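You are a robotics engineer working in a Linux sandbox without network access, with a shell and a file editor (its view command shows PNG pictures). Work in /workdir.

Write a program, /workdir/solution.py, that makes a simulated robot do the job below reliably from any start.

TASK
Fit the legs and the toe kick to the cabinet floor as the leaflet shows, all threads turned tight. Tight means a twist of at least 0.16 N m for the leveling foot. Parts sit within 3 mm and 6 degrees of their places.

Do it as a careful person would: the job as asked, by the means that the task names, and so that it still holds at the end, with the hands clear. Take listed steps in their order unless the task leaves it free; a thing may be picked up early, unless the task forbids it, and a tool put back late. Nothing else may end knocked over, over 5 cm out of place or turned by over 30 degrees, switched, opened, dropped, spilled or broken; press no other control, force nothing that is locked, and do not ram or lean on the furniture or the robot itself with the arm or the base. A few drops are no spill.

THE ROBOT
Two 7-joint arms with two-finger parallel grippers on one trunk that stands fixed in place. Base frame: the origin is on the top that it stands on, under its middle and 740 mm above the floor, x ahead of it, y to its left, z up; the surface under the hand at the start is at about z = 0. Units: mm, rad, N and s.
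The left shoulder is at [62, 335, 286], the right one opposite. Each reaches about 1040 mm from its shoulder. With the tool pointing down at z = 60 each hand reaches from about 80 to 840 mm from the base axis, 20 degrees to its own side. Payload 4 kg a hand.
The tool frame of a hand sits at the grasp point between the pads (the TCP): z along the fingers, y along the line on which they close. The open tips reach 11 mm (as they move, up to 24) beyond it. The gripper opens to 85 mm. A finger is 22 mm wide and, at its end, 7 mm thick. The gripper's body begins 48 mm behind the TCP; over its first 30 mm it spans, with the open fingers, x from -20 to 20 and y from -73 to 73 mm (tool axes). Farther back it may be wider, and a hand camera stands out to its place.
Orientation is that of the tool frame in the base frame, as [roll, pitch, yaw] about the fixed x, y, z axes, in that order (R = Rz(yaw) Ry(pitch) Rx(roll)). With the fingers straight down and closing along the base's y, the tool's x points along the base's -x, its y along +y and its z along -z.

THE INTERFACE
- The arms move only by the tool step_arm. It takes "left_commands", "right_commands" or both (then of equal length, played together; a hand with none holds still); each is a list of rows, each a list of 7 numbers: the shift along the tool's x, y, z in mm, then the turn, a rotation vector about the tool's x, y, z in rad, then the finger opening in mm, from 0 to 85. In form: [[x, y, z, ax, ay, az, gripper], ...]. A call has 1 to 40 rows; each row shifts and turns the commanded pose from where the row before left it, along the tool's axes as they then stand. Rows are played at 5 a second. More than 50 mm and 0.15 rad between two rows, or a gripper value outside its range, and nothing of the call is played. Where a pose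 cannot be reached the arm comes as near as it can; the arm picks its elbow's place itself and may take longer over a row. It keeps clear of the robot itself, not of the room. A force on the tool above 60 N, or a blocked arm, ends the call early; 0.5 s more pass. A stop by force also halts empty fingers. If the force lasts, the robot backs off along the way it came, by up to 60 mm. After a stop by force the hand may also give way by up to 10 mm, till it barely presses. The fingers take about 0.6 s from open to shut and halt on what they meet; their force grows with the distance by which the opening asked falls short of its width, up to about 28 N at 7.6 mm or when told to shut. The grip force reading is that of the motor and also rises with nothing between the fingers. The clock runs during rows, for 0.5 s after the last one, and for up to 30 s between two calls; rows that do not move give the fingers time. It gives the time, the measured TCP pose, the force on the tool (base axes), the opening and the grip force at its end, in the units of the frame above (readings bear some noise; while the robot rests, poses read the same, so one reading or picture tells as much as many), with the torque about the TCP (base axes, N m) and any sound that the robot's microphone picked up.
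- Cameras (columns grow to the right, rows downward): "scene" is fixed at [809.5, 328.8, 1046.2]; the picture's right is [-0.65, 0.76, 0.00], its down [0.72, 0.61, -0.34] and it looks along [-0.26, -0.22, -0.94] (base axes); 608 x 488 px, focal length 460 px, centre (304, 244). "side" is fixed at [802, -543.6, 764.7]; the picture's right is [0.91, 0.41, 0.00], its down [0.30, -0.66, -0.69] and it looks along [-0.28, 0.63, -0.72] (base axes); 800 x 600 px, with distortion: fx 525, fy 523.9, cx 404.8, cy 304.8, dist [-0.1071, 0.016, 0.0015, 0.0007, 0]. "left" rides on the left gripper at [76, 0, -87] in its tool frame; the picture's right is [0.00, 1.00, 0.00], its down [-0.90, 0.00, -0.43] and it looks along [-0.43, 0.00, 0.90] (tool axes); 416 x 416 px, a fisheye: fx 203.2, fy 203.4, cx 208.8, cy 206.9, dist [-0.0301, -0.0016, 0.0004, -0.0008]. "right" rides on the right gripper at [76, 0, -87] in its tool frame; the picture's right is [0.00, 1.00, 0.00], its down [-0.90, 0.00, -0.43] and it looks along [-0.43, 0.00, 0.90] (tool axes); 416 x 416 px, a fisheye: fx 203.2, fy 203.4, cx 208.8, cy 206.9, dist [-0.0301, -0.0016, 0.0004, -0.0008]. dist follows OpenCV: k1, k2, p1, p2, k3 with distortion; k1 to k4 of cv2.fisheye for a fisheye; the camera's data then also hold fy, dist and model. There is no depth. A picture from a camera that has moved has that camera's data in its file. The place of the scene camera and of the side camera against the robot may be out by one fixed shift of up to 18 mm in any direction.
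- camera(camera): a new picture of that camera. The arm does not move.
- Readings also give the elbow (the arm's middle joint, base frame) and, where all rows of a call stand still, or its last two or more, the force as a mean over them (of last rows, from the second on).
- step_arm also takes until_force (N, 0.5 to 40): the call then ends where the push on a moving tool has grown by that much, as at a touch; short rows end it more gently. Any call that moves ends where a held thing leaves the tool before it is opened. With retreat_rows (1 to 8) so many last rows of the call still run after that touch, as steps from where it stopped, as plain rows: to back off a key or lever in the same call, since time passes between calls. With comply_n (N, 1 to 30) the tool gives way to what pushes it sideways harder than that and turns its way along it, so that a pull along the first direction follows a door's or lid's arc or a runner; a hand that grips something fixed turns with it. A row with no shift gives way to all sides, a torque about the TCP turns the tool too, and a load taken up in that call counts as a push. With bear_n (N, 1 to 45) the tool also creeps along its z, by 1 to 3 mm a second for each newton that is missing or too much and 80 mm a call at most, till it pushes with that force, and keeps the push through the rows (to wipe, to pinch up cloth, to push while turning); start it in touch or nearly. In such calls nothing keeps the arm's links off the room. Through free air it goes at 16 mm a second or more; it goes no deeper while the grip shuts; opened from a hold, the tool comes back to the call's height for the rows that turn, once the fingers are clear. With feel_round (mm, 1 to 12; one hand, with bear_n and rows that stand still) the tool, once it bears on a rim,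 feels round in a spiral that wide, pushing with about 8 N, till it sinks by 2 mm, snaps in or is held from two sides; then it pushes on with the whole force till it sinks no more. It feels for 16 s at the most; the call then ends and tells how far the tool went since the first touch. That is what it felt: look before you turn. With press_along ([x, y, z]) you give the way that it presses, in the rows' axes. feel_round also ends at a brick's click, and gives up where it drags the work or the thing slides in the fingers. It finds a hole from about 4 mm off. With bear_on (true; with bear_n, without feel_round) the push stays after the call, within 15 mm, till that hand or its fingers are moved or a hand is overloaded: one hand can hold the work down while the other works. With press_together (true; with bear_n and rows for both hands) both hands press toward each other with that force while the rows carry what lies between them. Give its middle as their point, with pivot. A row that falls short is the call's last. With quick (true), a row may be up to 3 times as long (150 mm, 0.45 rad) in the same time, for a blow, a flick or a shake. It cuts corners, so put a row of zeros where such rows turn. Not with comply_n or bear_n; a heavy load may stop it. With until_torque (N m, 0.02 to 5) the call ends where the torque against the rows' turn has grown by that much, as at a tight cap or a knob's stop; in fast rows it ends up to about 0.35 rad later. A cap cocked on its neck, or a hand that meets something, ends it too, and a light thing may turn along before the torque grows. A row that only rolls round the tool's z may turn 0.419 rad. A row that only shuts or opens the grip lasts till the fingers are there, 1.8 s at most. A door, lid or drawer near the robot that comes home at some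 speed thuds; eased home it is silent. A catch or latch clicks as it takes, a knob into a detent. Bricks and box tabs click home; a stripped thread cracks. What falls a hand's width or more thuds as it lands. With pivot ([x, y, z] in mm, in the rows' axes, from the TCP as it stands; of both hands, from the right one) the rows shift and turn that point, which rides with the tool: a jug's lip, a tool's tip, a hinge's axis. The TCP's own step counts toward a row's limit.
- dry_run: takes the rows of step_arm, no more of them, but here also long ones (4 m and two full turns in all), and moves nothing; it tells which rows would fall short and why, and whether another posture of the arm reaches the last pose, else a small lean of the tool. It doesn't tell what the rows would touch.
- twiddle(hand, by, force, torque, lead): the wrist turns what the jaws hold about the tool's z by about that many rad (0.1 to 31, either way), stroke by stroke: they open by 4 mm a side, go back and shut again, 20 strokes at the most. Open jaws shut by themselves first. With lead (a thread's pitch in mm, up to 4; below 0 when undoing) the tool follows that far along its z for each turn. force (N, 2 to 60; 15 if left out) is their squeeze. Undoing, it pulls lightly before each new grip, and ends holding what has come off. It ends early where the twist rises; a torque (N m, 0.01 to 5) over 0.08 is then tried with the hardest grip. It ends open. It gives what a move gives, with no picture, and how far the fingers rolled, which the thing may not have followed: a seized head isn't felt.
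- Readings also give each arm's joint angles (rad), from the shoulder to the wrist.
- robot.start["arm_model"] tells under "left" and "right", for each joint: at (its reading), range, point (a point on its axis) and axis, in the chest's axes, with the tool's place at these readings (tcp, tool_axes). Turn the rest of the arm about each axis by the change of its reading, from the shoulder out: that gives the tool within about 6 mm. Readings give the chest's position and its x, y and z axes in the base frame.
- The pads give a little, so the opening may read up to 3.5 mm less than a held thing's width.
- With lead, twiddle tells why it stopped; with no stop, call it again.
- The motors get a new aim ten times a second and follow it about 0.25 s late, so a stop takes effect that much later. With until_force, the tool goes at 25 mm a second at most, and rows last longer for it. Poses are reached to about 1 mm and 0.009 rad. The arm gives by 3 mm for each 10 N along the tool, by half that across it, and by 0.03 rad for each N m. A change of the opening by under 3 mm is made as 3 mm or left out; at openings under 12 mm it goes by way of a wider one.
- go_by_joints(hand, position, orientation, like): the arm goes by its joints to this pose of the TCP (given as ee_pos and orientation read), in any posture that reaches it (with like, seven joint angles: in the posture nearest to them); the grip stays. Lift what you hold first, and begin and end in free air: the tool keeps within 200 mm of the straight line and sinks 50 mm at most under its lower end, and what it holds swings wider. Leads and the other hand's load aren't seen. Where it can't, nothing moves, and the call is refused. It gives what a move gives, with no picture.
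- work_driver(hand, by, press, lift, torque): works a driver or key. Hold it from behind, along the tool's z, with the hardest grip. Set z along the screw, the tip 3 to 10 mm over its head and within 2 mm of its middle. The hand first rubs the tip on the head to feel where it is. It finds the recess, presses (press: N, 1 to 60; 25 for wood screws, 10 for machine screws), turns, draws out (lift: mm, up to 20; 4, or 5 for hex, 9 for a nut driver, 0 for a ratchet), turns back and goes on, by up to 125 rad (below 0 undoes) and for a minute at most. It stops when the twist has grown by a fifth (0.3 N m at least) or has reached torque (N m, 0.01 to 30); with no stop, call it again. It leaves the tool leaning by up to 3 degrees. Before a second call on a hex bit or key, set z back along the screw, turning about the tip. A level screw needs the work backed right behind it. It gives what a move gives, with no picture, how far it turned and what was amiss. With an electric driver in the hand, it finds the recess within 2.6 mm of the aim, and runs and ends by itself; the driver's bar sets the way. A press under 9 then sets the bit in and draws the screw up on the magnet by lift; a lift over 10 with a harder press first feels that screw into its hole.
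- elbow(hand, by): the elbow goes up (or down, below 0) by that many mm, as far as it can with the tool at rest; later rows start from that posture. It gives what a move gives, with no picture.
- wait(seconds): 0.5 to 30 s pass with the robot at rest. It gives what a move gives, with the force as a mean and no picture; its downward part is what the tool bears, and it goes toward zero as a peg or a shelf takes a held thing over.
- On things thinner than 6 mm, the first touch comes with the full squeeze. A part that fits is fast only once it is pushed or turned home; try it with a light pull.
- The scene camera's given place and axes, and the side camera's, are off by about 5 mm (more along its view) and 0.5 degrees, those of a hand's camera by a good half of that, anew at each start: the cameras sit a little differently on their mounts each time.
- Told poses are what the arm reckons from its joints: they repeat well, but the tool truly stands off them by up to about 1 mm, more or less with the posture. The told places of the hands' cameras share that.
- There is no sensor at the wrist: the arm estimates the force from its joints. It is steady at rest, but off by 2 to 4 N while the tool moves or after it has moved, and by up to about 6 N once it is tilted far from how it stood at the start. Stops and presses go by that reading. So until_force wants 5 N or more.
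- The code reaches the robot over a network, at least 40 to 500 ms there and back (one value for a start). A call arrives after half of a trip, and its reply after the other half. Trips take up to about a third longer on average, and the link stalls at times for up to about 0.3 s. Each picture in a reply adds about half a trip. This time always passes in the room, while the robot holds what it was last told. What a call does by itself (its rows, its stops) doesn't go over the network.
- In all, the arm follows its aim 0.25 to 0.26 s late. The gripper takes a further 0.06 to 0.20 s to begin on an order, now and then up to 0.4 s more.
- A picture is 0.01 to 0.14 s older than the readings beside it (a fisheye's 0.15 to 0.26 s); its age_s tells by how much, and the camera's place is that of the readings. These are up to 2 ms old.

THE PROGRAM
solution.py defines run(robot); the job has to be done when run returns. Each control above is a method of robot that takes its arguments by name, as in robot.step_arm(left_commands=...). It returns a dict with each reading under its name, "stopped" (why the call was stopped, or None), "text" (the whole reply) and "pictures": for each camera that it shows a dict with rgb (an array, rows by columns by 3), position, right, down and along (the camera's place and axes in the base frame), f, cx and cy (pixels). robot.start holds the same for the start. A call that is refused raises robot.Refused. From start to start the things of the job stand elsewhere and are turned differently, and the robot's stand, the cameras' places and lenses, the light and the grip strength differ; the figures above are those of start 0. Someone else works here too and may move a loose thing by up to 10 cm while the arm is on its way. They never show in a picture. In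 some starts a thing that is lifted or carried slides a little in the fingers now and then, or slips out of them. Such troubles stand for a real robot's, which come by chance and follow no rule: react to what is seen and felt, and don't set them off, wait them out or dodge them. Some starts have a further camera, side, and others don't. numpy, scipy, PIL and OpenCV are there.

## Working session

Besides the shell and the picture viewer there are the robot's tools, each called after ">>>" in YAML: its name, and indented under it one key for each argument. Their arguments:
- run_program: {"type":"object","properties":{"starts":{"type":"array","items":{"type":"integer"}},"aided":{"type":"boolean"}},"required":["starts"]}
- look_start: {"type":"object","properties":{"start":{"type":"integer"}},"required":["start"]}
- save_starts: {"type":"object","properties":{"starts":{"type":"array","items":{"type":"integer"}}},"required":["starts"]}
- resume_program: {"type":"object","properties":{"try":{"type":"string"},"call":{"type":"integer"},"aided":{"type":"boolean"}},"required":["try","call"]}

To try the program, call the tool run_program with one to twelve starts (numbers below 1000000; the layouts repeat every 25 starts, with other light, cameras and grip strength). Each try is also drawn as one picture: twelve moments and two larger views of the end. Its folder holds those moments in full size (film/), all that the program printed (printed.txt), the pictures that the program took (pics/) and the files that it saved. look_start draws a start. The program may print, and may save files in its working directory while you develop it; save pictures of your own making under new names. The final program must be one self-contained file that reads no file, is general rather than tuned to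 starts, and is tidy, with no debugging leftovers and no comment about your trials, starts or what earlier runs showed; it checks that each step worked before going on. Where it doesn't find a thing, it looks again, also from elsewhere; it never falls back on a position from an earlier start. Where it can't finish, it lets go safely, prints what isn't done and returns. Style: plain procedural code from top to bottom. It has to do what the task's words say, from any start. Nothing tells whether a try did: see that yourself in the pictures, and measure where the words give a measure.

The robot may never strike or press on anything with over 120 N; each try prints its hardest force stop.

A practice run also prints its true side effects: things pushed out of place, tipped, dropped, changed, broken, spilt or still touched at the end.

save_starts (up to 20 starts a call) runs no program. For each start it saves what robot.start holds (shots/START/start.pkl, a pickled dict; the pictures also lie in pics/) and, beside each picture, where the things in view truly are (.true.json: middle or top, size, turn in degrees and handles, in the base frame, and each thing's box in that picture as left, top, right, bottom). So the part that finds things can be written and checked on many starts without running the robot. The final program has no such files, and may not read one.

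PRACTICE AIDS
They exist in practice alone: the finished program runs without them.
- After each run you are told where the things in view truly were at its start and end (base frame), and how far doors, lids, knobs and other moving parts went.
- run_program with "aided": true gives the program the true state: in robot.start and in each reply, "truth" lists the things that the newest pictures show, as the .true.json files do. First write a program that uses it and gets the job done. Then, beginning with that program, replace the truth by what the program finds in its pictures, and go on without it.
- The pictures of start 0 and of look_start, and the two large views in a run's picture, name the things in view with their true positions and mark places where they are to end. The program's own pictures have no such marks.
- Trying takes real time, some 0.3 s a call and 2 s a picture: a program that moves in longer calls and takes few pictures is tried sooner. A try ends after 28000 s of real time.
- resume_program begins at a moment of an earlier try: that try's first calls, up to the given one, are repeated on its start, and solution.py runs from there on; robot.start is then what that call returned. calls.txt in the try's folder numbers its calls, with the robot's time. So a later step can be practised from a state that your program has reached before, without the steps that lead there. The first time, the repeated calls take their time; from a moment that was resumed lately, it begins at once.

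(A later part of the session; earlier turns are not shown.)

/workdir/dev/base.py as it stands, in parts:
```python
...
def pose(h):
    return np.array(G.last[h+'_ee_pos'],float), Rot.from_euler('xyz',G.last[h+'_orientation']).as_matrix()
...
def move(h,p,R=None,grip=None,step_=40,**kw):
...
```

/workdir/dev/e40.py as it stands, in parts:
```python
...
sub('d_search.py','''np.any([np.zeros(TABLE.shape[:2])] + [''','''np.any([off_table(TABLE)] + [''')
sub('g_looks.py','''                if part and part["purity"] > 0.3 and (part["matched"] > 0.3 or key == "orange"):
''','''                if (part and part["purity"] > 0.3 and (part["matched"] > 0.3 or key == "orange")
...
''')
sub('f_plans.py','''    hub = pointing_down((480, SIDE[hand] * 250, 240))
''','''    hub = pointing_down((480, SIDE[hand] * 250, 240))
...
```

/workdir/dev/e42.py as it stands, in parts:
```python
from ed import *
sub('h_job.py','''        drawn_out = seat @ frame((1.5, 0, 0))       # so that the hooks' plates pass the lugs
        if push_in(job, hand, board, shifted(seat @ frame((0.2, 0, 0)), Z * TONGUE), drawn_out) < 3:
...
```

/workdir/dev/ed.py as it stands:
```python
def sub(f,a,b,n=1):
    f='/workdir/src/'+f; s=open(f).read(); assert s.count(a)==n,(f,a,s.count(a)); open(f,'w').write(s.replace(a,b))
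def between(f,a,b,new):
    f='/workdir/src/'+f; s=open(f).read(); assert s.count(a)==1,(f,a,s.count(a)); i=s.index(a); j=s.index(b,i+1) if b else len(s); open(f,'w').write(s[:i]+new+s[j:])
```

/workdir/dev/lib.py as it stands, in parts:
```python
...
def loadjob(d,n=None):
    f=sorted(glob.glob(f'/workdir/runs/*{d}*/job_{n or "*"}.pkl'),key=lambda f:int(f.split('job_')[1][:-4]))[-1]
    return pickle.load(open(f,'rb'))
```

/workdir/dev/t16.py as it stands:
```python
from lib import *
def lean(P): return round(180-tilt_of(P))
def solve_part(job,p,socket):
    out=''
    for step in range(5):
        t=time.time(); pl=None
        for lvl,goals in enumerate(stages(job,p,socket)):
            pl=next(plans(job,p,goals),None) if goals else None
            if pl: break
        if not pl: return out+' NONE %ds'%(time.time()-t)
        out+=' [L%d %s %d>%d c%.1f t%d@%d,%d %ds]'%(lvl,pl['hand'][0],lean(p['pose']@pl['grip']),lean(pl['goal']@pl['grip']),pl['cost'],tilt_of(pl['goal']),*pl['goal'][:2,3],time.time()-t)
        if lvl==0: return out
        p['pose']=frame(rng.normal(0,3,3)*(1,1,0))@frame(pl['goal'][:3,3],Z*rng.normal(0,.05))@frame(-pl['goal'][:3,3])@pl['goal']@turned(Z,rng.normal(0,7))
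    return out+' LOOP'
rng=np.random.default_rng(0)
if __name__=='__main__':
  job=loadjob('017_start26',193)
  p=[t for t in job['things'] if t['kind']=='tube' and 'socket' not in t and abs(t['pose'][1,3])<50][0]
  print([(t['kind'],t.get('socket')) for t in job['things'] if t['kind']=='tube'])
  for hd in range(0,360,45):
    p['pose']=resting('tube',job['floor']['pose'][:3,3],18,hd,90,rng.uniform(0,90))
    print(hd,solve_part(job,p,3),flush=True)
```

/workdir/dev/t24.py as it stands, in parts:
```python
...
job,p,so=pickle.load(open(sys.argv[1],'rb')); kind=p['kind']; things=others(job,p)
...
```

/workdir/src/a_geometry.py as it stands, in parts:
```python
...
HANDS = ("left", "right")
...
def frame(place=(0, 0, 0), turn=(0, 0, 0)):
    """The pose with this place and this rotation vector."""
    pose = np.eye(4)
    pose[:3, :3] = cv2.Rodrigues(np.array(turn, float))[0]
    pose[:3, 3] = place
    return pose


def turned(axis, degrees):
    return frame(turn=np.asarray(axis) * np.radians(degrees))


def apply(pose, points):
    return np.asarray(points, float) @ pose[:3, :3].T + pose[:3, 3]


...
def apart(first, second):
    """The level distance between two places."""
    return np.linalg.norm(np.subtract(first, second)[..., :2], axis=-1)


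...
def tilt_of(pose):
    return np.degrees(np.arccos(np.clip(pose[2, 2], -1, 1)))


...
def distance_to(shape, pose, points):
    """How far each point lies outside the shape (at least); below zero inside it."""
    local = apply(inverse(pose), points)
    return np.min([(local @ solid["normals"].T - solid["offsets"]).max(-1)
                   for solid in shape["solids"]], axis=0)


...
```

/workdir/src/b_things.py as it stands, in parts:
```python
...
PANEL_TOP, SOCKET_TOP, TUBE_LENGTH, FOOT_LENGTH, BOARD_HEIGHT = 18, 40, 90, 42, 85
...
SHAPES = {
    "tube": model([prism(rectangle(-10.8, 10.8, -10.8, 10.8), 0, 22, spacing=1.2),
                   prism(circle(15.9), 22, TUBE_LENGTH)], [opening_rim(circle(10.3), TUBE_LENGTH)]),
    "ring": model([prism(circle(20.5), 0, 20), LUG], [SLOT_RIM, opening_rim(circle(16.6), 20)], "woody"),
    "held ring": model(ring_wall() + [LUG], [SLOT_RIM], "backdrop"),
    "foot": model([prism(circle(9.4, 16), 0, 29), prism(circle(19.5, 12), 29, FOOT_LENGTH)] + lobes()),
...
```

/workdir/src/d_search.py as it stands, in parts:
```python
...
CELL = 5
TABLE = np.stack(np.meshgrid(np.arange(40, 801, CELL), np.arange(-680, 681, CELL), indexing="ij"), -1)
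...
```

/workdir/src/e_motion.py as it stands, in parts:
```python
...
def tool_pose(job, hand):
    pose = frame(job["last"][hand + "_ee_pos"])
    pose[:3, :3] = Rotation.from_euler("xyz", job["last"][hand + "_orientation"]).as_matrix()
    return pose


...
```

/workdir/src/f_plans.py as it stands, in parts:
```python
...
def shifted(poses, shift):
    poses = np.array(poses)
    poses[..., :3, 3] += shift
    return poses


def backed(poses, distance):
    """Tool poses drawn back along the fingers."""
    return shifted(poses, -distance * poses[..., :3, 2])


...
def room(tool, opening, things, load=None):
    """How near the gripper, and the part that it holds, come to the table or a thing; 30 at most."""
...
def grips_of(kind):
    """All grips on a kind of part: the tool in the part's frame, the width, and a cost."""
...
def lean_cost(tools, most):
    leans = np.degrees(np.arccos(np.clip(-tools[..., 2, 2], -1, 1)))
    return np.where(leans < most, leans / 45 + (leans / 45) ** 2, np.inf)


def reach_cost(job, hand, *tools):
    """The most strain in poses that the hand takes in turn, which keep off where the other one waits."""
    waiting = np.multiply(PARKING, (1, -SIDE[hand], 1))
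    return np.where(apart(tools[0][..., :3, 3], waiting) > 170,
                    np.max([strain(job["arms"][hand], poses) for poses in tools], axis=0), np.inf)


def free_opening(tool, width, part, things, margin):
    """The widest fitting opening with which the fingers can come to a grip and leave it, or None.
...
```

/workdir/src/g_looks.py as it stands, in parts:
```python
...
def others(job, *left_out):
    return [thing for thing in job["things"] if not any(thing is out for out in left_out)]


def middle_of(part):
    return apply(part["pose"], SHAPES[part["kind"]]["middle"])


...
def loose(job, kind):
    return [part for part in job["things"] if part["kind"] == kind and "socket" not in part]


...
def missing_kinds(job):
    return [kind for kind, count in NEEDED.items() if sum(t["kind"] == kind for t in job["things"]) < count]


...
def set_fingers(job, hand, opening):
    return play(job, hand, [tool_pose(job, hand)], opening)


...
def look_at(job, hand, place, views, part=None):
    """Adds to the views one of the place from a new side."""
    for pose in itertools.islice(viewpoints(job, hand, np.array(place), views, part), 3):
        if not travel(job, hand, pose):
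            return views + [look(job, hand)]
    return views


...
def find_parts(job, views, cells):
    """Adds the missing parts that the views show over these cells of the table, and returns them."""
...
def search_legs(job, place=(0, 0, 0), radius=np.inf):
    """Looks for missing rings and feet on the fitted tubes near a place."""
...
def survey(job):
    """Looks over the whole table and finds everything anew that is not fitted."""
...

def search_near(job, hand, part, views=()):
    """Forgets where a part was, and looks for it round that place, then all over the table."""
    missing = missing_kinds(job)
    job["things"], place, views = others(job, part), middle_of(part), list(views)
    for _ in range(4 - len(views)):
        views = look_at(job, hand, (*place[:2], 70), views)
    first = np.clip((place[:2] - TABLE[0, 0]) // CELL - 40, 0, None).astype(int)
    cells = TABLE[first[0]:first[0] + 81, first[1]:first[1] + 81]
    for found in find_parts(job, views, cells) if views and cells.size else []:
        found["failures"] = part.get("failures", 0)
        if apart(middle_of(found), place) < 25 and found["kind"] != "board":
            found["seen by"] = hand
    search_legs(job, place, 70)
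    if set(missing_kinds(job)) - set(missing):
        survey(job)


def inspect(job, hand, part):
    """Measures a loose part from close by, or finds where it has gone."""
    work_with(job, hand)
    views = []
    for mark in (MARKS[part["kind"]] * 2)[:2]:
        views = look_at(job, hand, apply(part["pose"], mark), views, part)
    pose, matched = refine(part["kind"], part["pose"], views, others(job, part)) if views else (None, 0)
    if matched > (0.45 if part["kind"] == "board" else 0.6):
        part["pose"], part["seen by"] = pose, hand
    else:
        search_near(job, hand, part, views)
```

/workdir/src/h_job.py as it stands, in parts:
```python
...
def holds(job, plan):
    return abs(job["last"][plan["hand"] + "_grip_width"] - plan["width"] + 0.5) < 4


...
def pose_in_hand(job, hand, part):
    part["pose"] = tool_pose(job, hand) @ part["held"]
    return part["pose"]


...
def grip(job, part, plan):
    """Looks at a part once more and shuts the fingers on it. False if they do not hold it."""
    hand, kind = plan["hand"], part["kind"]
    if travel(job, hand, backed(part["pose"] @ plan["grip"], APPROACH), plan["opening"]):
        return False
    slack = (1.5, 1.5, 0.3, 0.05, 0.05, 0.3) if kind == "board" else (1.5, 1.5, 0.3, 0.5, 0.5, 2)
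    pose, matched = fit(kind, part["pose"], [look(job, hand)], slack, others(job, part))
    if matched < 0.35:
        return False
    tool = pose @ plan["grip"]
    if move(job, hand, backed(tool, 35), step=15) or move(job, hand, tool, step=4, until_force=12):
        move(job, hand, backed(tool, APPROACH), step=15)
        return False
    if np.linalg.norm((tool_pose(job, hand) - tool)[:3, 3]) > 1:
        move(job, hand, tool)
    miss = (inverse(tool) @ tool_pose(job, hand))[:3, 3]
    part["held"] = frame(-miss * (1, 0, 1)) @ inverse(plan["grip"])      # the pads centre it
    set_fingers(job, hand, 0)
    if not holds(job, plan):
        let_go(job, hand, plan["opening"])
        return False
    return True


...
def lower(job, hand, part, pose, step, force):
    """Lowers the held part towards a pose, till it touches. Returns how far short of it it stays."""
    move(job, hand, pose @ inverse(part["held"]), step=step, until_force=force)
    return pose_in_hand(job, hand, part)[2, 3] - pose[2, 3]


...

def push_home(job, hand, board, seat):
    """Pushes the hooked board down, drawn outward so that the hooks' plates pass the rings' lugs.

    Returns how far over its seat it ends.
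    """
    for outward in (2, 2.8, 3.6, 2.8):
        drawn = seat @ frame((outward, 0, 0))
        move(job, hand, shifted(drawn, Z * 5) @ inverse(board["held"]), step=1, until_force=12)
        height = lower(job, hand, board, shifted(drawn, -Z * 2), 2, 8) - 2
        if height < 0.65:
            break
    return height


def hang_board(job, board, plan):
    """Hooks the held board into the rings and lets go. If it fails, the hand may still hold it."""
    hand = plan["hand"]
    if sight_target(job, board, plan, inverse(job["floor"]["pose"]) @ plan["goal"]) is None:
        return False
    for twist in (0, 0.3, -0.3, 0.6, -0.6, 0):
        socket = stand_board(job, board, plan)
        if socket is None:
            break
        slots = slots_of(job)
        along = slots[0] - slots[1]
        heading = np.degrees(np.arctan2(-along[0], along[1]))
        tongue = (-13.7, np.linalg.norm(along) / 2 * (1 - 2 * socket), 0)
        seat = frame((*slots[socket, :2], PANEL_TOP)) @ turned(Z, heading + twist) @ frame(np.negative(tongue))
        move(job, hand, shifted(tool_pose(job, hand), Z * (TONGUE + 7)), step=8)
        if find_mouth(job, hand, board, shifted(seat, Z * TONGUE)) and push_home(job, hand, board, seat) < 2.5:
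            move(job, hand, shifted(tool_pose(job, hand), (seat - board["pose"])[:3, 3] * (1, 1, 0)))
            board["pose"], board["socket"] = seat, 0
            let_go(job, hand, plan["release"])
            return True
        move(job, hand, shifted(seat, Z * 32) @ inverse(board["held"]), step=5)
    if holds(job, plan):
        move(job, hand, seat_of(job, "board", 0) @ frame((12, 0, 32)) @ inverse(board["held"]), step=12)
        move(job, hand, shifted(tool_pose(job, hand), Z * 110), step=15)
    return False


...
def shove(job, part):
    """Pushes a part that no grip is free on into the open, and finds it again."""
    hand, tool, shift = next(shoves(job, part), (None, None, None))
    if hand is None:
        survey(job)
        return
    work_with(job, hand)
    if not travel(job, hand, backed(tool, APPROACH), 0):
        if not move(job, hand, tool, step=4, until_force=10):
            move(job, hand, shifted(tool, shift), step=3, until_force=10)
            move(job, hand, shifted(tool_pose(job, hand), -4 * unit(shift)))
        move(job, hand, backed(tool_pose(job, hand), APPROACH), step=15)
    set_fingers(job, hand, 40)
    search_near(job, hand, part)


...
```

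```bash
cd /workdir/dev; cat > e43.py <<'E'
from ed import *
between('h_job.py','def push_home(','def hang_board(','''def push_home(job, hand, board, seat):
    """Pushes the hooked board down, and returns how far over its seat it ends.

    It is drawn outward meanwhile, and turned if need be, so that the hooks' plates pass the lugs.
    """
    move(job, hand, seat @ frame((2, 0, 5)) @ inverse(board["held"]), step=1, until_force=12)
    for twist in (0, -0.45, 0.9, -0.45):
        if twist:
            over = at_height(board["pose"], PANEL_TOP + 8) @ turned(Z, twist)
            move(job, hand, over @ inverse(board["held"]), step=2, until_force=12)
        height = lower(job, hand, board, at_height(pose_in_hand(job, hand, board), PANEL_TOP - 2), 2, 8) - 2
        if height < 0.65:
            break
    move(job, hand, shifted(tool_pose(job, hand), -2 * seat[:3, 0]))
    return height


''')
sub('h_job.py','''            move(job, hand, shifted(tool_pose(job, hand), (seat - board["pose"])[:3, 3] * (1, 1, 0)))
''','')
sub('f_plans.py','''def backed(''','''def at_height(pose, height):
    return shifted(pose, Z * (height - pose[2, 3]))


def backed(''')
sub('h_job.py','''        move(job, hand, shifted(seat, Z * 32) @ inverse(board["held"]), step=5)
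''','''        move(job, hand, shifted(seat, Z * 32) @ inverse(board["held"]), step=5)
''')
sub('h_job.py','''    set_fingers(job, hand, 0)
    if not holds(job, plan):''','''    part["touched"] = True
    set_fingers(job, hand, 0)
    if not holds(job, plan):''')
sub('h_job.py','''    set_fingers(job, hand, 40)
    search_near''','''    set_fingers(job, hand, 40)
    part["touched"] = True
    search_near''')
between('g_looks.py','def search_near(','def inspect(','''def search_near(job, hand, part, views=()):
    """Forgets where a part was, and looks for it round that place, then all over the table.

    If it has moved untouched, other things may have moved too.
    """
    missing, accounted_for = missing_kinds(job), part.get("touched")
    job["things"], place, views = others(job, part), middle_of(part), list(views)
    for _ in range(4 - len(views)):
        views = look_at(job, hand, (*place[:2], 70), views)
    first = np.clip((place[:2] - TABLE[0, 0]) // CELL - 40, 0, None).astype(int)
    cells = TABLE[first[0]:first[0] + 81, first[1]:first[1] + 81]
    for found in find_parts(job, views, cells) if views and cells.size else []:
        found["failures"] = part.get("failures", 0)
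        if apart(middle_of(found), place) < 25:
            accounted_for = True
            if found["kind"] != "board":
                found["seen by"] = hand
    search_legs(job, place, 70)
    if set(missing_kinds(job)) - set(missing) or not accounted_for:
        survey(job)


''')
E
python3 e43.py; cat t24.py; ls ../runs/024_start45/job* ../runs/024_start30/job* | tr '\n' ' ' | sed 's/..\/runs\///g'
```

```text
from t7 import *
job,p,so=pickle.load(open(sys.argv[1],'rb')); kind=p['kind']; things=others(job,p)
pts=apply(p['pose'],SHAPES[kind]['edges'][:,0])
print(p['pose'][:3,2],[(t['kind'],distance_to(SHAPES[t['kind']],t['pose'],pts).min().round()) for t in things if distance_to(SHAPES[t['kind']],t['pose'],pts).min()<60])
grips,widths,gc=grips_of(kind); takes=p['pose']@grips
for h in HANDS:
    c=gc+lean_cost(takes,62)+reach_cost(job,h,takes,backed(takes,60),shifted(takes,Z*80)); I=[i for i in np.argsort(c) if np.isfinite(c[i])]
    ok=[i for i in I if free_opening(takes[i],widths[i],p,things,1.4)]
    print(h,len(I),len(ok),[(lean(takes[i]),widths[i]) for i in ok[:8]])
if len(sys.argv)>2:
    for g in stages(job,p,so): print(len(g),sorted({tuple(apply(P,SHAPES[kind]['middle'])[:2].round()) for P,c in g})[:12])
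024_start30/job_1121.pkl 024_start30/job_1183.pkl 024_start30/job_1229.pkl 024_start30/job_130.pkl 024_start30/job_1358.pkl 024_start30/job_153.pkl 024_start30/job_177.pkl 024_start30/job_200.pkl 024_start30/job_224.pkl 024_start30/job_248.pkl 024_start30/job_272.pkl 024_start30/job_293.pkl 024_start30/job_396.pkl 024_start30/job_420.pkl 024_start30/job_433.pkl 024_start30/job_457.pkl 024_start30/job_470.pkl 024_start30/job_498.pkl 024_start30/job_547.pkl 024_start30/job_64.pkl 024_start30/job_676.pkl 024_start30/job_780.pkl 024_start30/job_842.pkl 024_start30/job_904.pkl 024_start30/job_950.pkl 024_start45/job_124.pkl 024_start45/job_149.pkl 024_start45/job_172.pkl 024_start45/job_198.pkl 024_start45/job_227.pkl 024_start45/job_254.pkl 024_start45/job_283.pkl 024_start45/job_309.pkl 024_start45/job_323.pkl 024_start45/job_347.pkl 024_start45/job_359.pkl 024_start45/job_386.pkl 024_start45/job_412.pkl 024_start45/job_431.pkl 024_start45/job_444.pkl 024_start45/job_470.pkl 024_start45/job_495.pkl 024_start45/job_516.pkl 024_start45/job_587.pkl 024_start45/job_618.pkl 024_start45/job_64.pkl 024_start45/job_646.pkl 024_start45/job_678.pkl 024_start45/job_770.pkl 024_start45/job_823.pkl 024_start45/job_876.pkl 024_start45/job_929.pkl 
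```

```bash
cd /workdir/dev; cat t7.py | head -50; cat t23.py; cat t26.py; cat > t34.py <<'E'
from lib import *
lean=lambda T: round(180-tilt_of(T))
for d,n in (('024_start45',444),('024_start45',470),('024_start45',516),('024_start30',547)):
    job=loadjob(d,n); p=[q for q in loose(job,'foot')][0]; kind='foot'; things=others(job,p)
    pts=apply(p['pose'],SHAPES[kind]['edges'][:,0])
    print(d,n,middle_of(p),p['pose'][:3,2],[(t['kind'],distance_to(SHAPES[t['kind']],t['pose'],pts).min().round()) for t in things if distance_to(SHAPES[t['kind']],t['pose'],pts).min()<60])
    grips,widths,gc=grips_of(kind); takes=p['pose']@grips
    for h in HANDS:
        t0=time.time(); c=gc+lean_cost(takes,62)+reach_cost(job,h,takes,backed(takes,60),shifted(takes,Z*80)); I=[i for i in np.argsort(c) if np.isfinite(c[i])]
        r1=[i for i in I if room(takes[i],widths[i],things)>1.4]
        ok=[i for i in r1 if free_opening(takes[i],widths[i],p,things,1.4)]
        print(h,len(I),len(r1),len(ok),[(lean(takes[i]),widths[i]) for i in (ok or r1)[:8]],round(time.time()-t0,1))
E
python3 t34.py
```

```text
from lib import *
import json
NM={'cabinet floor':'floor','foot rack':'rack','leg stand':'stand','cabinet leg leaflet':'leaflet','toe kick board':'board','leg tube':'tube','leveling foot':'foot','toe kick ring':'ring'}
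def world(s):
    st=pickle.load(open(f'/workdir/shots/{s}/start.pkl','rb')); T={}
    for f in glob.glob(f'/workdir/shots/{s}/pics/*.true.json'):
        for o in json.load(open(f))['things']: T[(o['name'],tuple(o['centre']))]=o
    things=[{'kind':'arm base','pose':frame((60,s*330,0))} for s in(1,-1)]
    rng=np.random.default_rng(s)
    for o in T.values():
        k=NM[o['name']]; c=np.array(o['centre']); tl=o.get('tilt',0)
        P=turned(Z,o['yaw']-90)
        if tl: P=turned(Z,rng.uniform(0,360))@turned(X,tl)@turned(Z,15 if k=='foot' else 0)
        P=frame(c)@P@frame(-SHAPES[k]['middle'])
        if k in('floor','rack','stand','leaflet'): P[2,3]=0
        things.append({'kind':k,'pose':P})
    job={'arms':{h:arm_of(st,h) for h in HANDS},'things':things,'floor':[t for t in things if t['kind']=='floor'][0],'last':{}}
    return job
def setpose(job,h,P,q):
    job['last'][h+'_ee_pos']=P[:3,3]; job['last'][h+'_orientation']=Rotation.from_matrix(P[:3,:3]).as_euler('xyz'); job['last'][h+'_joint angles']=q
def park(job,h):
    P=pointing_down((480,SIDE[h]*420,290)); setpose(job,h,P,posture(job['arms'][h],P)); assert np.abs(forward(job['arms'][h],joints_of(job,h))-P).max()<8
def go(job,h,G,op,load=None,tag=''):
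    if op and next(routes(job,h,G,op,load),None) is None: print('      NO ROUTE',tag,tool_pose(job,h)[:3,3],G[:3,3],joints_of(job,h))
    q=posture(job['arms'][h],G); assert np.abs(forward(job['arms'][h],q)-G).max()<12 or not np.isfinite(strain(job['arms'][h],G)),(q,G)
    setpose(job,h,G,q)
def lean(P): return round(180-tilt_of(P))
if __name__=='__main__':
  for s in map(int,sys.argv[1:]):
    job=world(s); t=time.time(); out=f'{s}:'
    for kind,socks in (('tube',[0,2,1,3]),('ring',[1,0]),('foot',[1,3,0,2]),('board',[0])):
        out+=' | '+kind
        for so in socks:
          for attempt in range(4):
            for h in HANDS: park(job,h)
            parts=[p for p in job['things'] if p['kind']==kind and 'socket' not in p]
            opts=[(pl,p) for p in parts for pl in itertools.islice(plans(job,p,seat_goals(job,kind,so)),1)]; direct=bool(opts)
            if not opts: opts=[(pl,p) for p in parts for pl in itertools.islice(plans(job,p,rest_goals(job,p,[0],seat_goals(job,kind,so))),1)]
            if not opts: out+=' NONE'; break
            pl,p=min(opts,key=lambda o:o[0]['cost']); h=pl['hand']; take=p['pose']@pl['grip']; put=pl['goal']@pl['grip']
            taken=[]
            for i in range(2):
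                place=apply(p['pose'],(-14,(105,-105)[i],52) if kind=='board' else SHAPES[kind]['middle'])
                v=next(viewpoints(job,h,place,taken if kind!='board' else [],p),None)
                if v is None: print('      NO VIEW',kind,place); continue
                go(job,h,v,85,tag='look'); taken.append({'camera':v@frame((76,0,-87))})
            go(job,h,backed(take,60),pl['opening'],tag='pre'); go(job,h,take,0); p['held']=inverse(pl['grip'])
            go(job,h,shifted(take,Z*80),0); go(job,h,hover_over(put,kind) if kind!='board' else shifted(put,(12,0,40)),pl['width'],p,tag='hover '+kind); go(job,h,put,0); p['pose']=pl['goal']
            go(job,h,backed(put,60),0); j3=joints_of(job,h)[2]; go(job,h,pointing_down((480,SIDE[h]*420,290)),85,tag='park')
            out+=f" {h[0]}{lean(take)}>{lean(put)}"+('' if direct else f'(re{round(tilt_of(pl["goal"]))})')+(f'!j3={j3:.1f}' if abs(j3)>.6 else '')+('w' if pl['width']>50 else '')
from t7 import *
from t16 import solve_part
import t16
def free(job,p,pose):
    pts=apply(pose,SHAPES[p['kind']]['edges'][:,0])
    return all(distance_to(SHAPES[t['kind']],t['pose'],pts).min()>-0.5 for t in others(job,p))
if sys.argv[1]=='layouts':
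  for s in map(int,sys.argv[2:]):
    job=world(s); out=f'{s}:'
    for kind,socks in (('tube',[0,2,1,3]),('ring',[1,0]),('foot',[1,3,0,2]),('board',[0])):
        for p in sorted([t for t in job['things'] if t['kind']==kind],key=lambda p:tilt_of(p['pose'])):
            so=socks.pop(0); at=p['pose'][:2,3].round(); tl=round(tilt_of(p['pose'])); r=solve_part(job,p,so)
            if not r.startswith(' [L0') or ' 0>0' not in r and float(r.split(' c')[1].split()[0])>4: out+=f' {kind}{at}t{tl}{r}'
            p['pose']=shifted(seat_of(job,kind,so),-12*Z*(kind=='foot')); p['socket']=so
    print(out,flush=True)
else:
  kind=sys.argv[1]; tilt=int(sys.argv[2]); rng=np.random.default_rng(int(sys.argv[3]))
  for trial in range(int(sys.argv[4])):
    s=rng.integers(25); job=world(s); n=rng.integers(NEEDED[kind]); order=[0,2,1,3] if kind!='ring' else [1,0]
    for k in NEEDED:
        for i,p in enumerate([t for t in job['things'] if t['kind']==k]):
            if k==kind and i==n: break
            so=(order if k!='ring' else [1,0])[i]; p['pose']=shifted(seat_of(job,k,so),-12*Z*(k=='foot')); p['socket']=so
        if k==kind: break
    o=p['pose'][:3,3]
    while True:
        place=o+(job['floor']['pose'][:3,3]-o)*rng.choice([0,rng.uniform(0,1.2)])+rng.normal(0,45,3)
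        pose=resting(kind,place,top_below(job['things'],place),rng.uniform(0,360),tilt,rng.uniform(0,360) if kind!='ring' else -9)
        if free(job,p,pose) and place[0]<700: break
    p['pose']=pose
    if len(sys.argv)>5:
        if str(trial) in sys.argv[5:]: pickle.dump((job,p,order[n]),open(f'/tmp/case_{kind}_{trial}.pkl','wb'))
        continue
    print(s,n,place[:2].round(),top_below(job['things'],place),solve_part(job,p,order[n]),flush=True)
from t7 import *
from t16 import solve_part
for c in (5,9):
    job,p,so=pickle.load(open(f'/tmp/case_tube_{c}.pkl','rb')); job['random']=np.random.default_rng(0)
    print(c,solve_part(job,dict(p),so) if 0 else '',flush=True); P=p['pose']
    print(solve_part(job,p,so)); p['pose']=P
    t=time.time(); h,tool,sh=next(shoves(job,p),(None,)*3); print(h,tool[:3,3]-middle_of(p),sh,time.time()-t)
    p['pose']=shifted(p['pose'],sh*0.9); print(solve_part(job,p,so))
job=world(3); job['random']=np.random.default_rng(0); st=[t for t in job['things'] if t['kind']=='stand'][0]; p=[t for t in job['things'] if t['kind']=='tube' and t['pose'][2,3]<1][0]
for pl,hd in (((0,-116.2),90),((111.2,0),0),((-111.2,0),180)):
    p['pose']=resting('tube',apply(st['pose'],(*pl,0)),0,hd,90,10); P=p['pose']
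    print(solve_part(job,p,0)); p['pose']=P
    t=time.time(); h,tool,sh=next(shoves(job,p),(None,)*3); print(h,tool[:3,3]-middle_of(p),sh,time.time()-t)
    p['pose']=shifted(p['pose'],sh*0.9); print(solve_part(job,p,0))
024_start45 444 [544.06 152.23  18.39] [-0.8  -0.39  0.46] [('floor', np.float64(2.0)), ('rack', np.float64(8.0)), ('tube', np.float64(46.0)), ('tube', np.float64(49.0)), ('ring', np.float64(57.0))]
left 237 5 0 [(5, np.float64(19.0)), (5, np.float64(19.0)), (18, np.float64(19.0)), (18, np.float64(19.0)), (24, np.float64(19.0))] 0.9
right 108 5 0 [(5, np.float64(19.0)), (5, np.float64(19.0)), (18, np.float64(19.0)), (18, np.float64(19.0)), (24, np.float64(19.0))] 0.4
024_start45 470 [583.77 147.7   18.44] [-0.87 -0.17  0.47] [('floor', np.float64(3.0)), ('rack', np.float64(10.0)), ('tube', np.float64(36.0)), ('foot', np.float64(48.0)), ('ring', np.float64(35.0))]
left 168 1 0 [(33, np.float64(19.0))] 0.6
right 153 0 0 [] 0.6
024_start45 516 [586.86 141.74  17.97] [-0.87  0.09  0.48] [('floor', np.float64(0.0)), ('rack', np.float64(13.0)), ('tube', np.float64(34.0)), ('foot', np.float64(46.0)), ('ring', np.float64(31.0))]
left 134 1 0 [(17, np.float64(19.0))] 0.5
right 192 2 0 [(32, np.float64(19.0)), (32, np.float64(19.0))] 0.5
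024_start30 547 [413.45 114.1   28.2 ] [-0.11  0.98 -0.18] [('floor', np.float64(1.0)), ('tube', np.float64(14.0)), ('rack', np.float64(34.0)), ('board', np.float64(7.0))]
left 227 5 2 [(41, np.float64(47.5)), (41, np.float64(47.5))] 1.3
right 139 2 0 [(5, np.float64(19.0)), (5, np.float64(19.0))] 0.5
```

```bash
cd /workdir/dev; cat t16.py | head -40; (timeout 560 python3 t23.py foot 61 1 45 > /tmp/mc_foot0.txt 2>&1 &); timeout 560 python3 t23.py tube 90 1 30 > /tmp/mc_tube0.txt 2>&1; sleep 5; cut -c1-110 /tmp/mc_foot0.txt | grep -n -i "none\|fail" ; wc -l /tmp/mc_*; cut -c1-110 /tmp/mc_tube0.txt | grep -n -i "none\|fail"
```

```text
from lib import *
def lean(P): return round(180-tilt_of(P))
def solve_part(job,p,socket):
    out=''
    for step in range(5):
        t=time.time(); pl=None
        for lvl,goals in enumerate(stages(job,p,socket)):
            pl=next(plans(job,p,goals),None) if goals else None
            if pl: break
        if not pl: return out+' NONE %ds'%(time.time()-t)
        out+=' [L%d %s %d>%d c%.1f t%d@%d,%d %ds]'%(lvl,pl['hand'][0],lean(p['pose']@pl['grip']),lean(pl['goal']@pl['grip']),pl['cost'],tilt_of(pl['goal']),*pl['goal'][:2,3],time.time()-t)
        if lvl==0: return out
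        p['pose']=frame(rng.normal(0,3,3)*(1,1,0))@frame(pl['goal'][:3,3],Z*rng.normal(0,.05))@frame(-pl['goal'][:3,3])@pl['goal']@turned(Z,rng.normal(0,7))
    return out+' LOOP'
rng=np.random.default_rng(0)
if __name__=='__main__':
  job=loadjob('017_start26',193)
  p=[t for t in job['things'] if t['kind']=='tube' and 'socket' not in t and abs(t['pose'][1,3])<50][0]
  print([(t['kind'],t.get('socket')) for t in job['things'] if t['kind']=='tube'])
  for hd in range(0,360,45):
    p['pose']=resting('tube',job['floor']['pose'][:3,3],18,hd,90,rng.uniform(0,90))
    print(hd,solve_part(job,p,3),flush=True)
  25 /tmp/mc_foot0.txt
  30 /tmp/mc_tube0.txt
  55 total
10:12 2 [587. 125.] 18  NONE 20s
```

```bash
cut -c1-150 /tmp/mc_foot0.txt; cut -c1-130 /tmp/mc_tube0.txt | awk 'NR%3==0'
```

```text
11 2 [406. 261.] 34  [L0 l 21>45 c4.0 t0@512,-136 0s]
3 2 [229. 286.] 0  [L2 l 28>28 c6.7 t61@490,510 51s] [L0 l 31>30 c2.8 t0@591,-150 0s]
3 1 [565. 293.] 34  [L0 l 18>45 c4.2 t0@447,60 0s]
10 0 [402. -74.] 18  [L0 r 26>45 c4.2 t0@582,85 0s]
10 2 [468. 576.] 0  [L0 l 31>30 c2.9 t0@582,-125 0s]
15 3 [520. 250.] 34  [L0 l 32>30 c3.2 t0@434,-129 0s]
14 2 [481.  30.] 18  [L0 l 31>30 c3.0 t0@582,-125 0s]
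7 1 [634. 231.] 34  [L0 l 41>20 c2.8 t0@432,80 0s]
19 1 [688. 288.] 0  [L0 l 19>45 c4.3 t0@428,124 0s]
11 0 [561. -99.] 18  [L0 r 22>45 c4.1 t0@505,73 0s]
4 2 [231. 355.] 0  [L2 l 21>21 c6.3 t61@542,-41 44s] [L0 r 17>45 c3.6 t0@599,-137 0s]
9 2 [541. 280.] 34  [L0 l 16>45 c3.8 t0@582,-75 0s]
4 1 [471. -62.] 18  [L0 r 16>45 c4.2 t0@455,73 0s]
6 0 [531. 260.] 34  [L0 l 31>30 c3.1 t0@525,125 0s]
19 1 [631. 321.] 34  [L0 l 21>45 c5.0 t0@428,124 0s]
14 1 [640. 294.] 34  [L0 l 39>30 c4.1 t0@438,85 0s]
15 3 [524. 278.] 34  [L0 l 41>20 c2.8 t0@434,-129 0s]
17 2 [552. 194.] 34  [L0 l 41>20 c2.7 t0@578,-149 0s]
12 1 [426. 690.] 0  [L0 l 41>20 c3.6 t0@426,168 0s]
17 2 [532. 190.] 34  [L0 l 16>45 c4.4 t0@578,-149 0s]
15 1 [528. -35.] 18  [L0 r 19>45 c4.1 t0@431,80 0s]
11 2 [450. 223.] 34  [L0 l 25>45 c6.2 t0@512,-136 0s]
23 1 [565. 471.] 34  [L0 l 41>20 c2.8 t0@438,135 0s]
19 2 [266. 309.] 0  [L0 l 23>45 c4.6 t0@572,-86 0s]
20 2 [540. 207.] 34  [L0 l 16>45 c3.7 t0@587,-138 0s]
18 0 [ 501. -116.] 18  [L0 l 45>45 c10.1 t0@569,55 0s]
22 0 [ 494. -456.] 0  [L2 r 1>1 c7.7 t90@543,-6 14s] [L0 r 45>45 c5.9 t0@573,59 0s]
4 2 [ 513. -466.] 0  [L0 r 45>45 c7.6 t0@599,-137 0s]
9 2 [512. -49.] 18  [L1 r 32>60 c7.4 t0@440,30 2s] [L0 l 0>0 c0.1 t0@582,-75 0s]
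19 1 [ 229. -374.] 0  [L0 r 46>45 c6.2 t0@428,124 0s]
10 0 [ 380. -200.] 0  [L2 r 20>20 c10.7 t90@487,-58 12s] [L0 l 45>45 c6.8 t0@582,85 0s]
18 1 [ 607. -535.] 0  [L0 r 60>30 c5.9 t0@425,52 0s]
16 0 [ 677. -162.] 0  [L1 r 30>60 c8.3 t0@440,-20 2s] [L0 r 0>0 c0.2 t0@582,85 0s]
9 0 [ 435. -192.] 20  [L0 r 45>45 c8.8 t0@582,135 0s]
13 3 [ 689. -327.] 0  [L1 r 32>60 c7.4 t0@440,-20 2s] [L0 r 0>0 c0.0 t0@438,-125 0s]
```

```bash
cd /workdir/dev; cat > t35.py <<'E'
from lib import *
lean=lambda T: round(180-tilt_of(T))
def fo(tool,width,part,things,margin,extra,m0,sl,ups):
    if room(tool,width,things)<m0: return 'a'
    if any(room(shifted(tool,Z*up),width,things)<margin for up in ups): return 'b'
    o=width+extra
    if not all(room(backed(tool,back),o,things)>m0+back/sl for back in (0,15,35,60)): return 'c'
    if not all(room(backed(tool,back),o,[part])>1 for back in (0,15,35,60)): return 'd'
    return 'ok'
from collections import Counter
for d,n in (('024_start45',444),('024_start45',470),('024_start45',495),('024_start45',516),('024_start30',547)):
    job=loadjob(d,n); p=[q for q in loose(job,'foot')][0]; kind='foot'; things=others(job,p)
    grips,widths,gc=grips_of(kind); takes=p['pose']@grips; print(d,n,middle_of(p))
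    for h in HANDS:
        c=gc+lean_cost(takes,62)+reach_cost(job,h,takes,backed(takes,60),shifted(takes,Z*80)); I=[i for i in np.argsort(c) if np.isfinite(c[i])]
        for extra,m0,sl in ((12,1.4,15),(7,1.4,15),(7,0.3,25)):
            R=[(fo(takes[i],widths[i],p,things,m0,extra,m0,sl,(20,45,75)),i) for i in I]
            print('  ',h,extra,m0,dict(Counter(r for r,_ in R)),[(lean(takes[i]),int(widths[i])) for r,i in R if r=='ok'][:5])
E
python3 t35.py
```

```text
024_start45 444 [544.06 152.23  18.39]
   left 12 1.4 {'a': 232, 'b': 2, 'c': 3} []
   left 7 1.4 {'a': 232, 'b': 2, 'c': 3} []
   left 7 0.3 {'a': 228, 'c': 7, 'd': 2} []
   right 12 1.4 {'a': 103, 'b': 2, 'c': 3} []
   right 7 1.4 {'a': 103, 'b': 2, 'c': 3} []
   right 7 0.3 {'a': 102, 'c': 4, 'd': 2} []
024_start45 470 [583.77 147.7   18.44]
   left 12 1.4 {'a': 167, 'd': 1} []
   left 7 1.4 {'a': 167, 'd': 1} []
   left 7 0.3 {'a': 164, 'b': 2, 'c': 1, 'd': 1} []
   right 12 1.4 {'a': 153} []
   right 7 1.4 {'a': 153} []
   right 7 0.3 {'a': 147, 'c': 5, 'd': 1} []
024_start45 495 [621.16 141.71  18.44]
   left 12 1.4 {'a': 115, 'd': 3} []
   left 7 1.4 {'a': 115, 'd': 3} []
   left 7 0.3 {'a': 113, 'd': 4, 'c': 1} []
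   right 12 1.4 {'a': 200} []
   right 7 1.4 {'a': 200} []
   right 7 0.3 {'a': 195, 'b': 5} []
024_start45 516 [586.86 141.74  17.97]
   left 12 1.4 {'a': 133, 'c': 1} []
   left 7 1.4 {'a': 133, 'd': 1} []
   left 7 0.3 {'a': 129, 'c': 2, 'd': 1, 'b': 2} []
   right 12 1.4 {'a': 190, 'c': 2} []
   right 7 1.4 {'a': 190, 'c': 2} []
   right 7 0.3 {'a': 177, 'c': 9, 'b': 4, 'd': 2} []
024_start30 547 [413.45 114.1   28.2 ]
   left 12 1.4 {'a': 222, 'c': 3, 'ok': 2} [(41, 47), (41, 47)]
   left 7 1.4 {'a': 222, 'c': 3, 'ok': 2} [(41, 47), (41, 47)]
   left 7 0.3 {'a': 214, 'c': 6, 'ok': 5, 'd': 2} [(16, 19), (16, 19), (41, 47), (41, 47), (18, 19)]
   right 12 1.4 {'a': 137, 'c': 2} []
   right 7 1.4 {'a': 137, 'c': 2} []
   right 7 0.3 {'a': 134, 'c': 2, 'ok': 3} [(16, 19), (16, 19), (18, 19)]
```

```bash
cd /workdir; ls; ls src dev; wc -l src/*; cat mk.sh
```

```text
dev
lst.py
m_scene.png
mk.sh
pics
runs
shots
solution.py
src
start0
v.png
v2.png
v3.png
dev:
base.py
cam.py
cams.pkl
d1.py
d2.py
dims.py
drop.py
e1.py
e2.py
e3.py
e4.py
e40.py
e41.py
e42.py
e43.py
e5.py
e6.py
e7.py
ed.py
ev.sh
lg.sh
lib.py
mont.py
p1.py
resume.txt
t1.py
t10.py
t11.py
t12.py
t13.py
t14.py
t15.py
t16.py
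t17.py
t18.py
t19.py
t2.py
t20.py
t21.py
t22.py
t23.py
t24.py
t25.py
t26.py
t27.py
t28.py
t29.py
t3.py
t30.py
t31.py
t32.py
t33.py
t34.py
t35.py
t4.py
t5.py
t6.py
t7.py
t8.py
t9.py
wrap.py
x1.py
x1run.py
x2run.py
x3.py

src:
a_geometry.py
b_things.py
c_sight.py
d_search.py
e_motion.py
f_plans.py
g_looks.py
h_job.py
  151 src/a_geometry.py
  111 src/b_things.py
  188 src/c_sight.py
  230 src/d_search.py
  120 src/e_motion.py
  258 src/f_plans.py
  233 src/g_looks.py
  506 src/h_job.py
 1797 total
#!/bin/sh
cd /workdir; cat src/[a-z]_*.py "$@" > solution.py; python3 -m pyflakes solution.py 2>/dev/null | head; python3 -c "import ast;ast.parse(open('/workdir/solution.py').read())"
```

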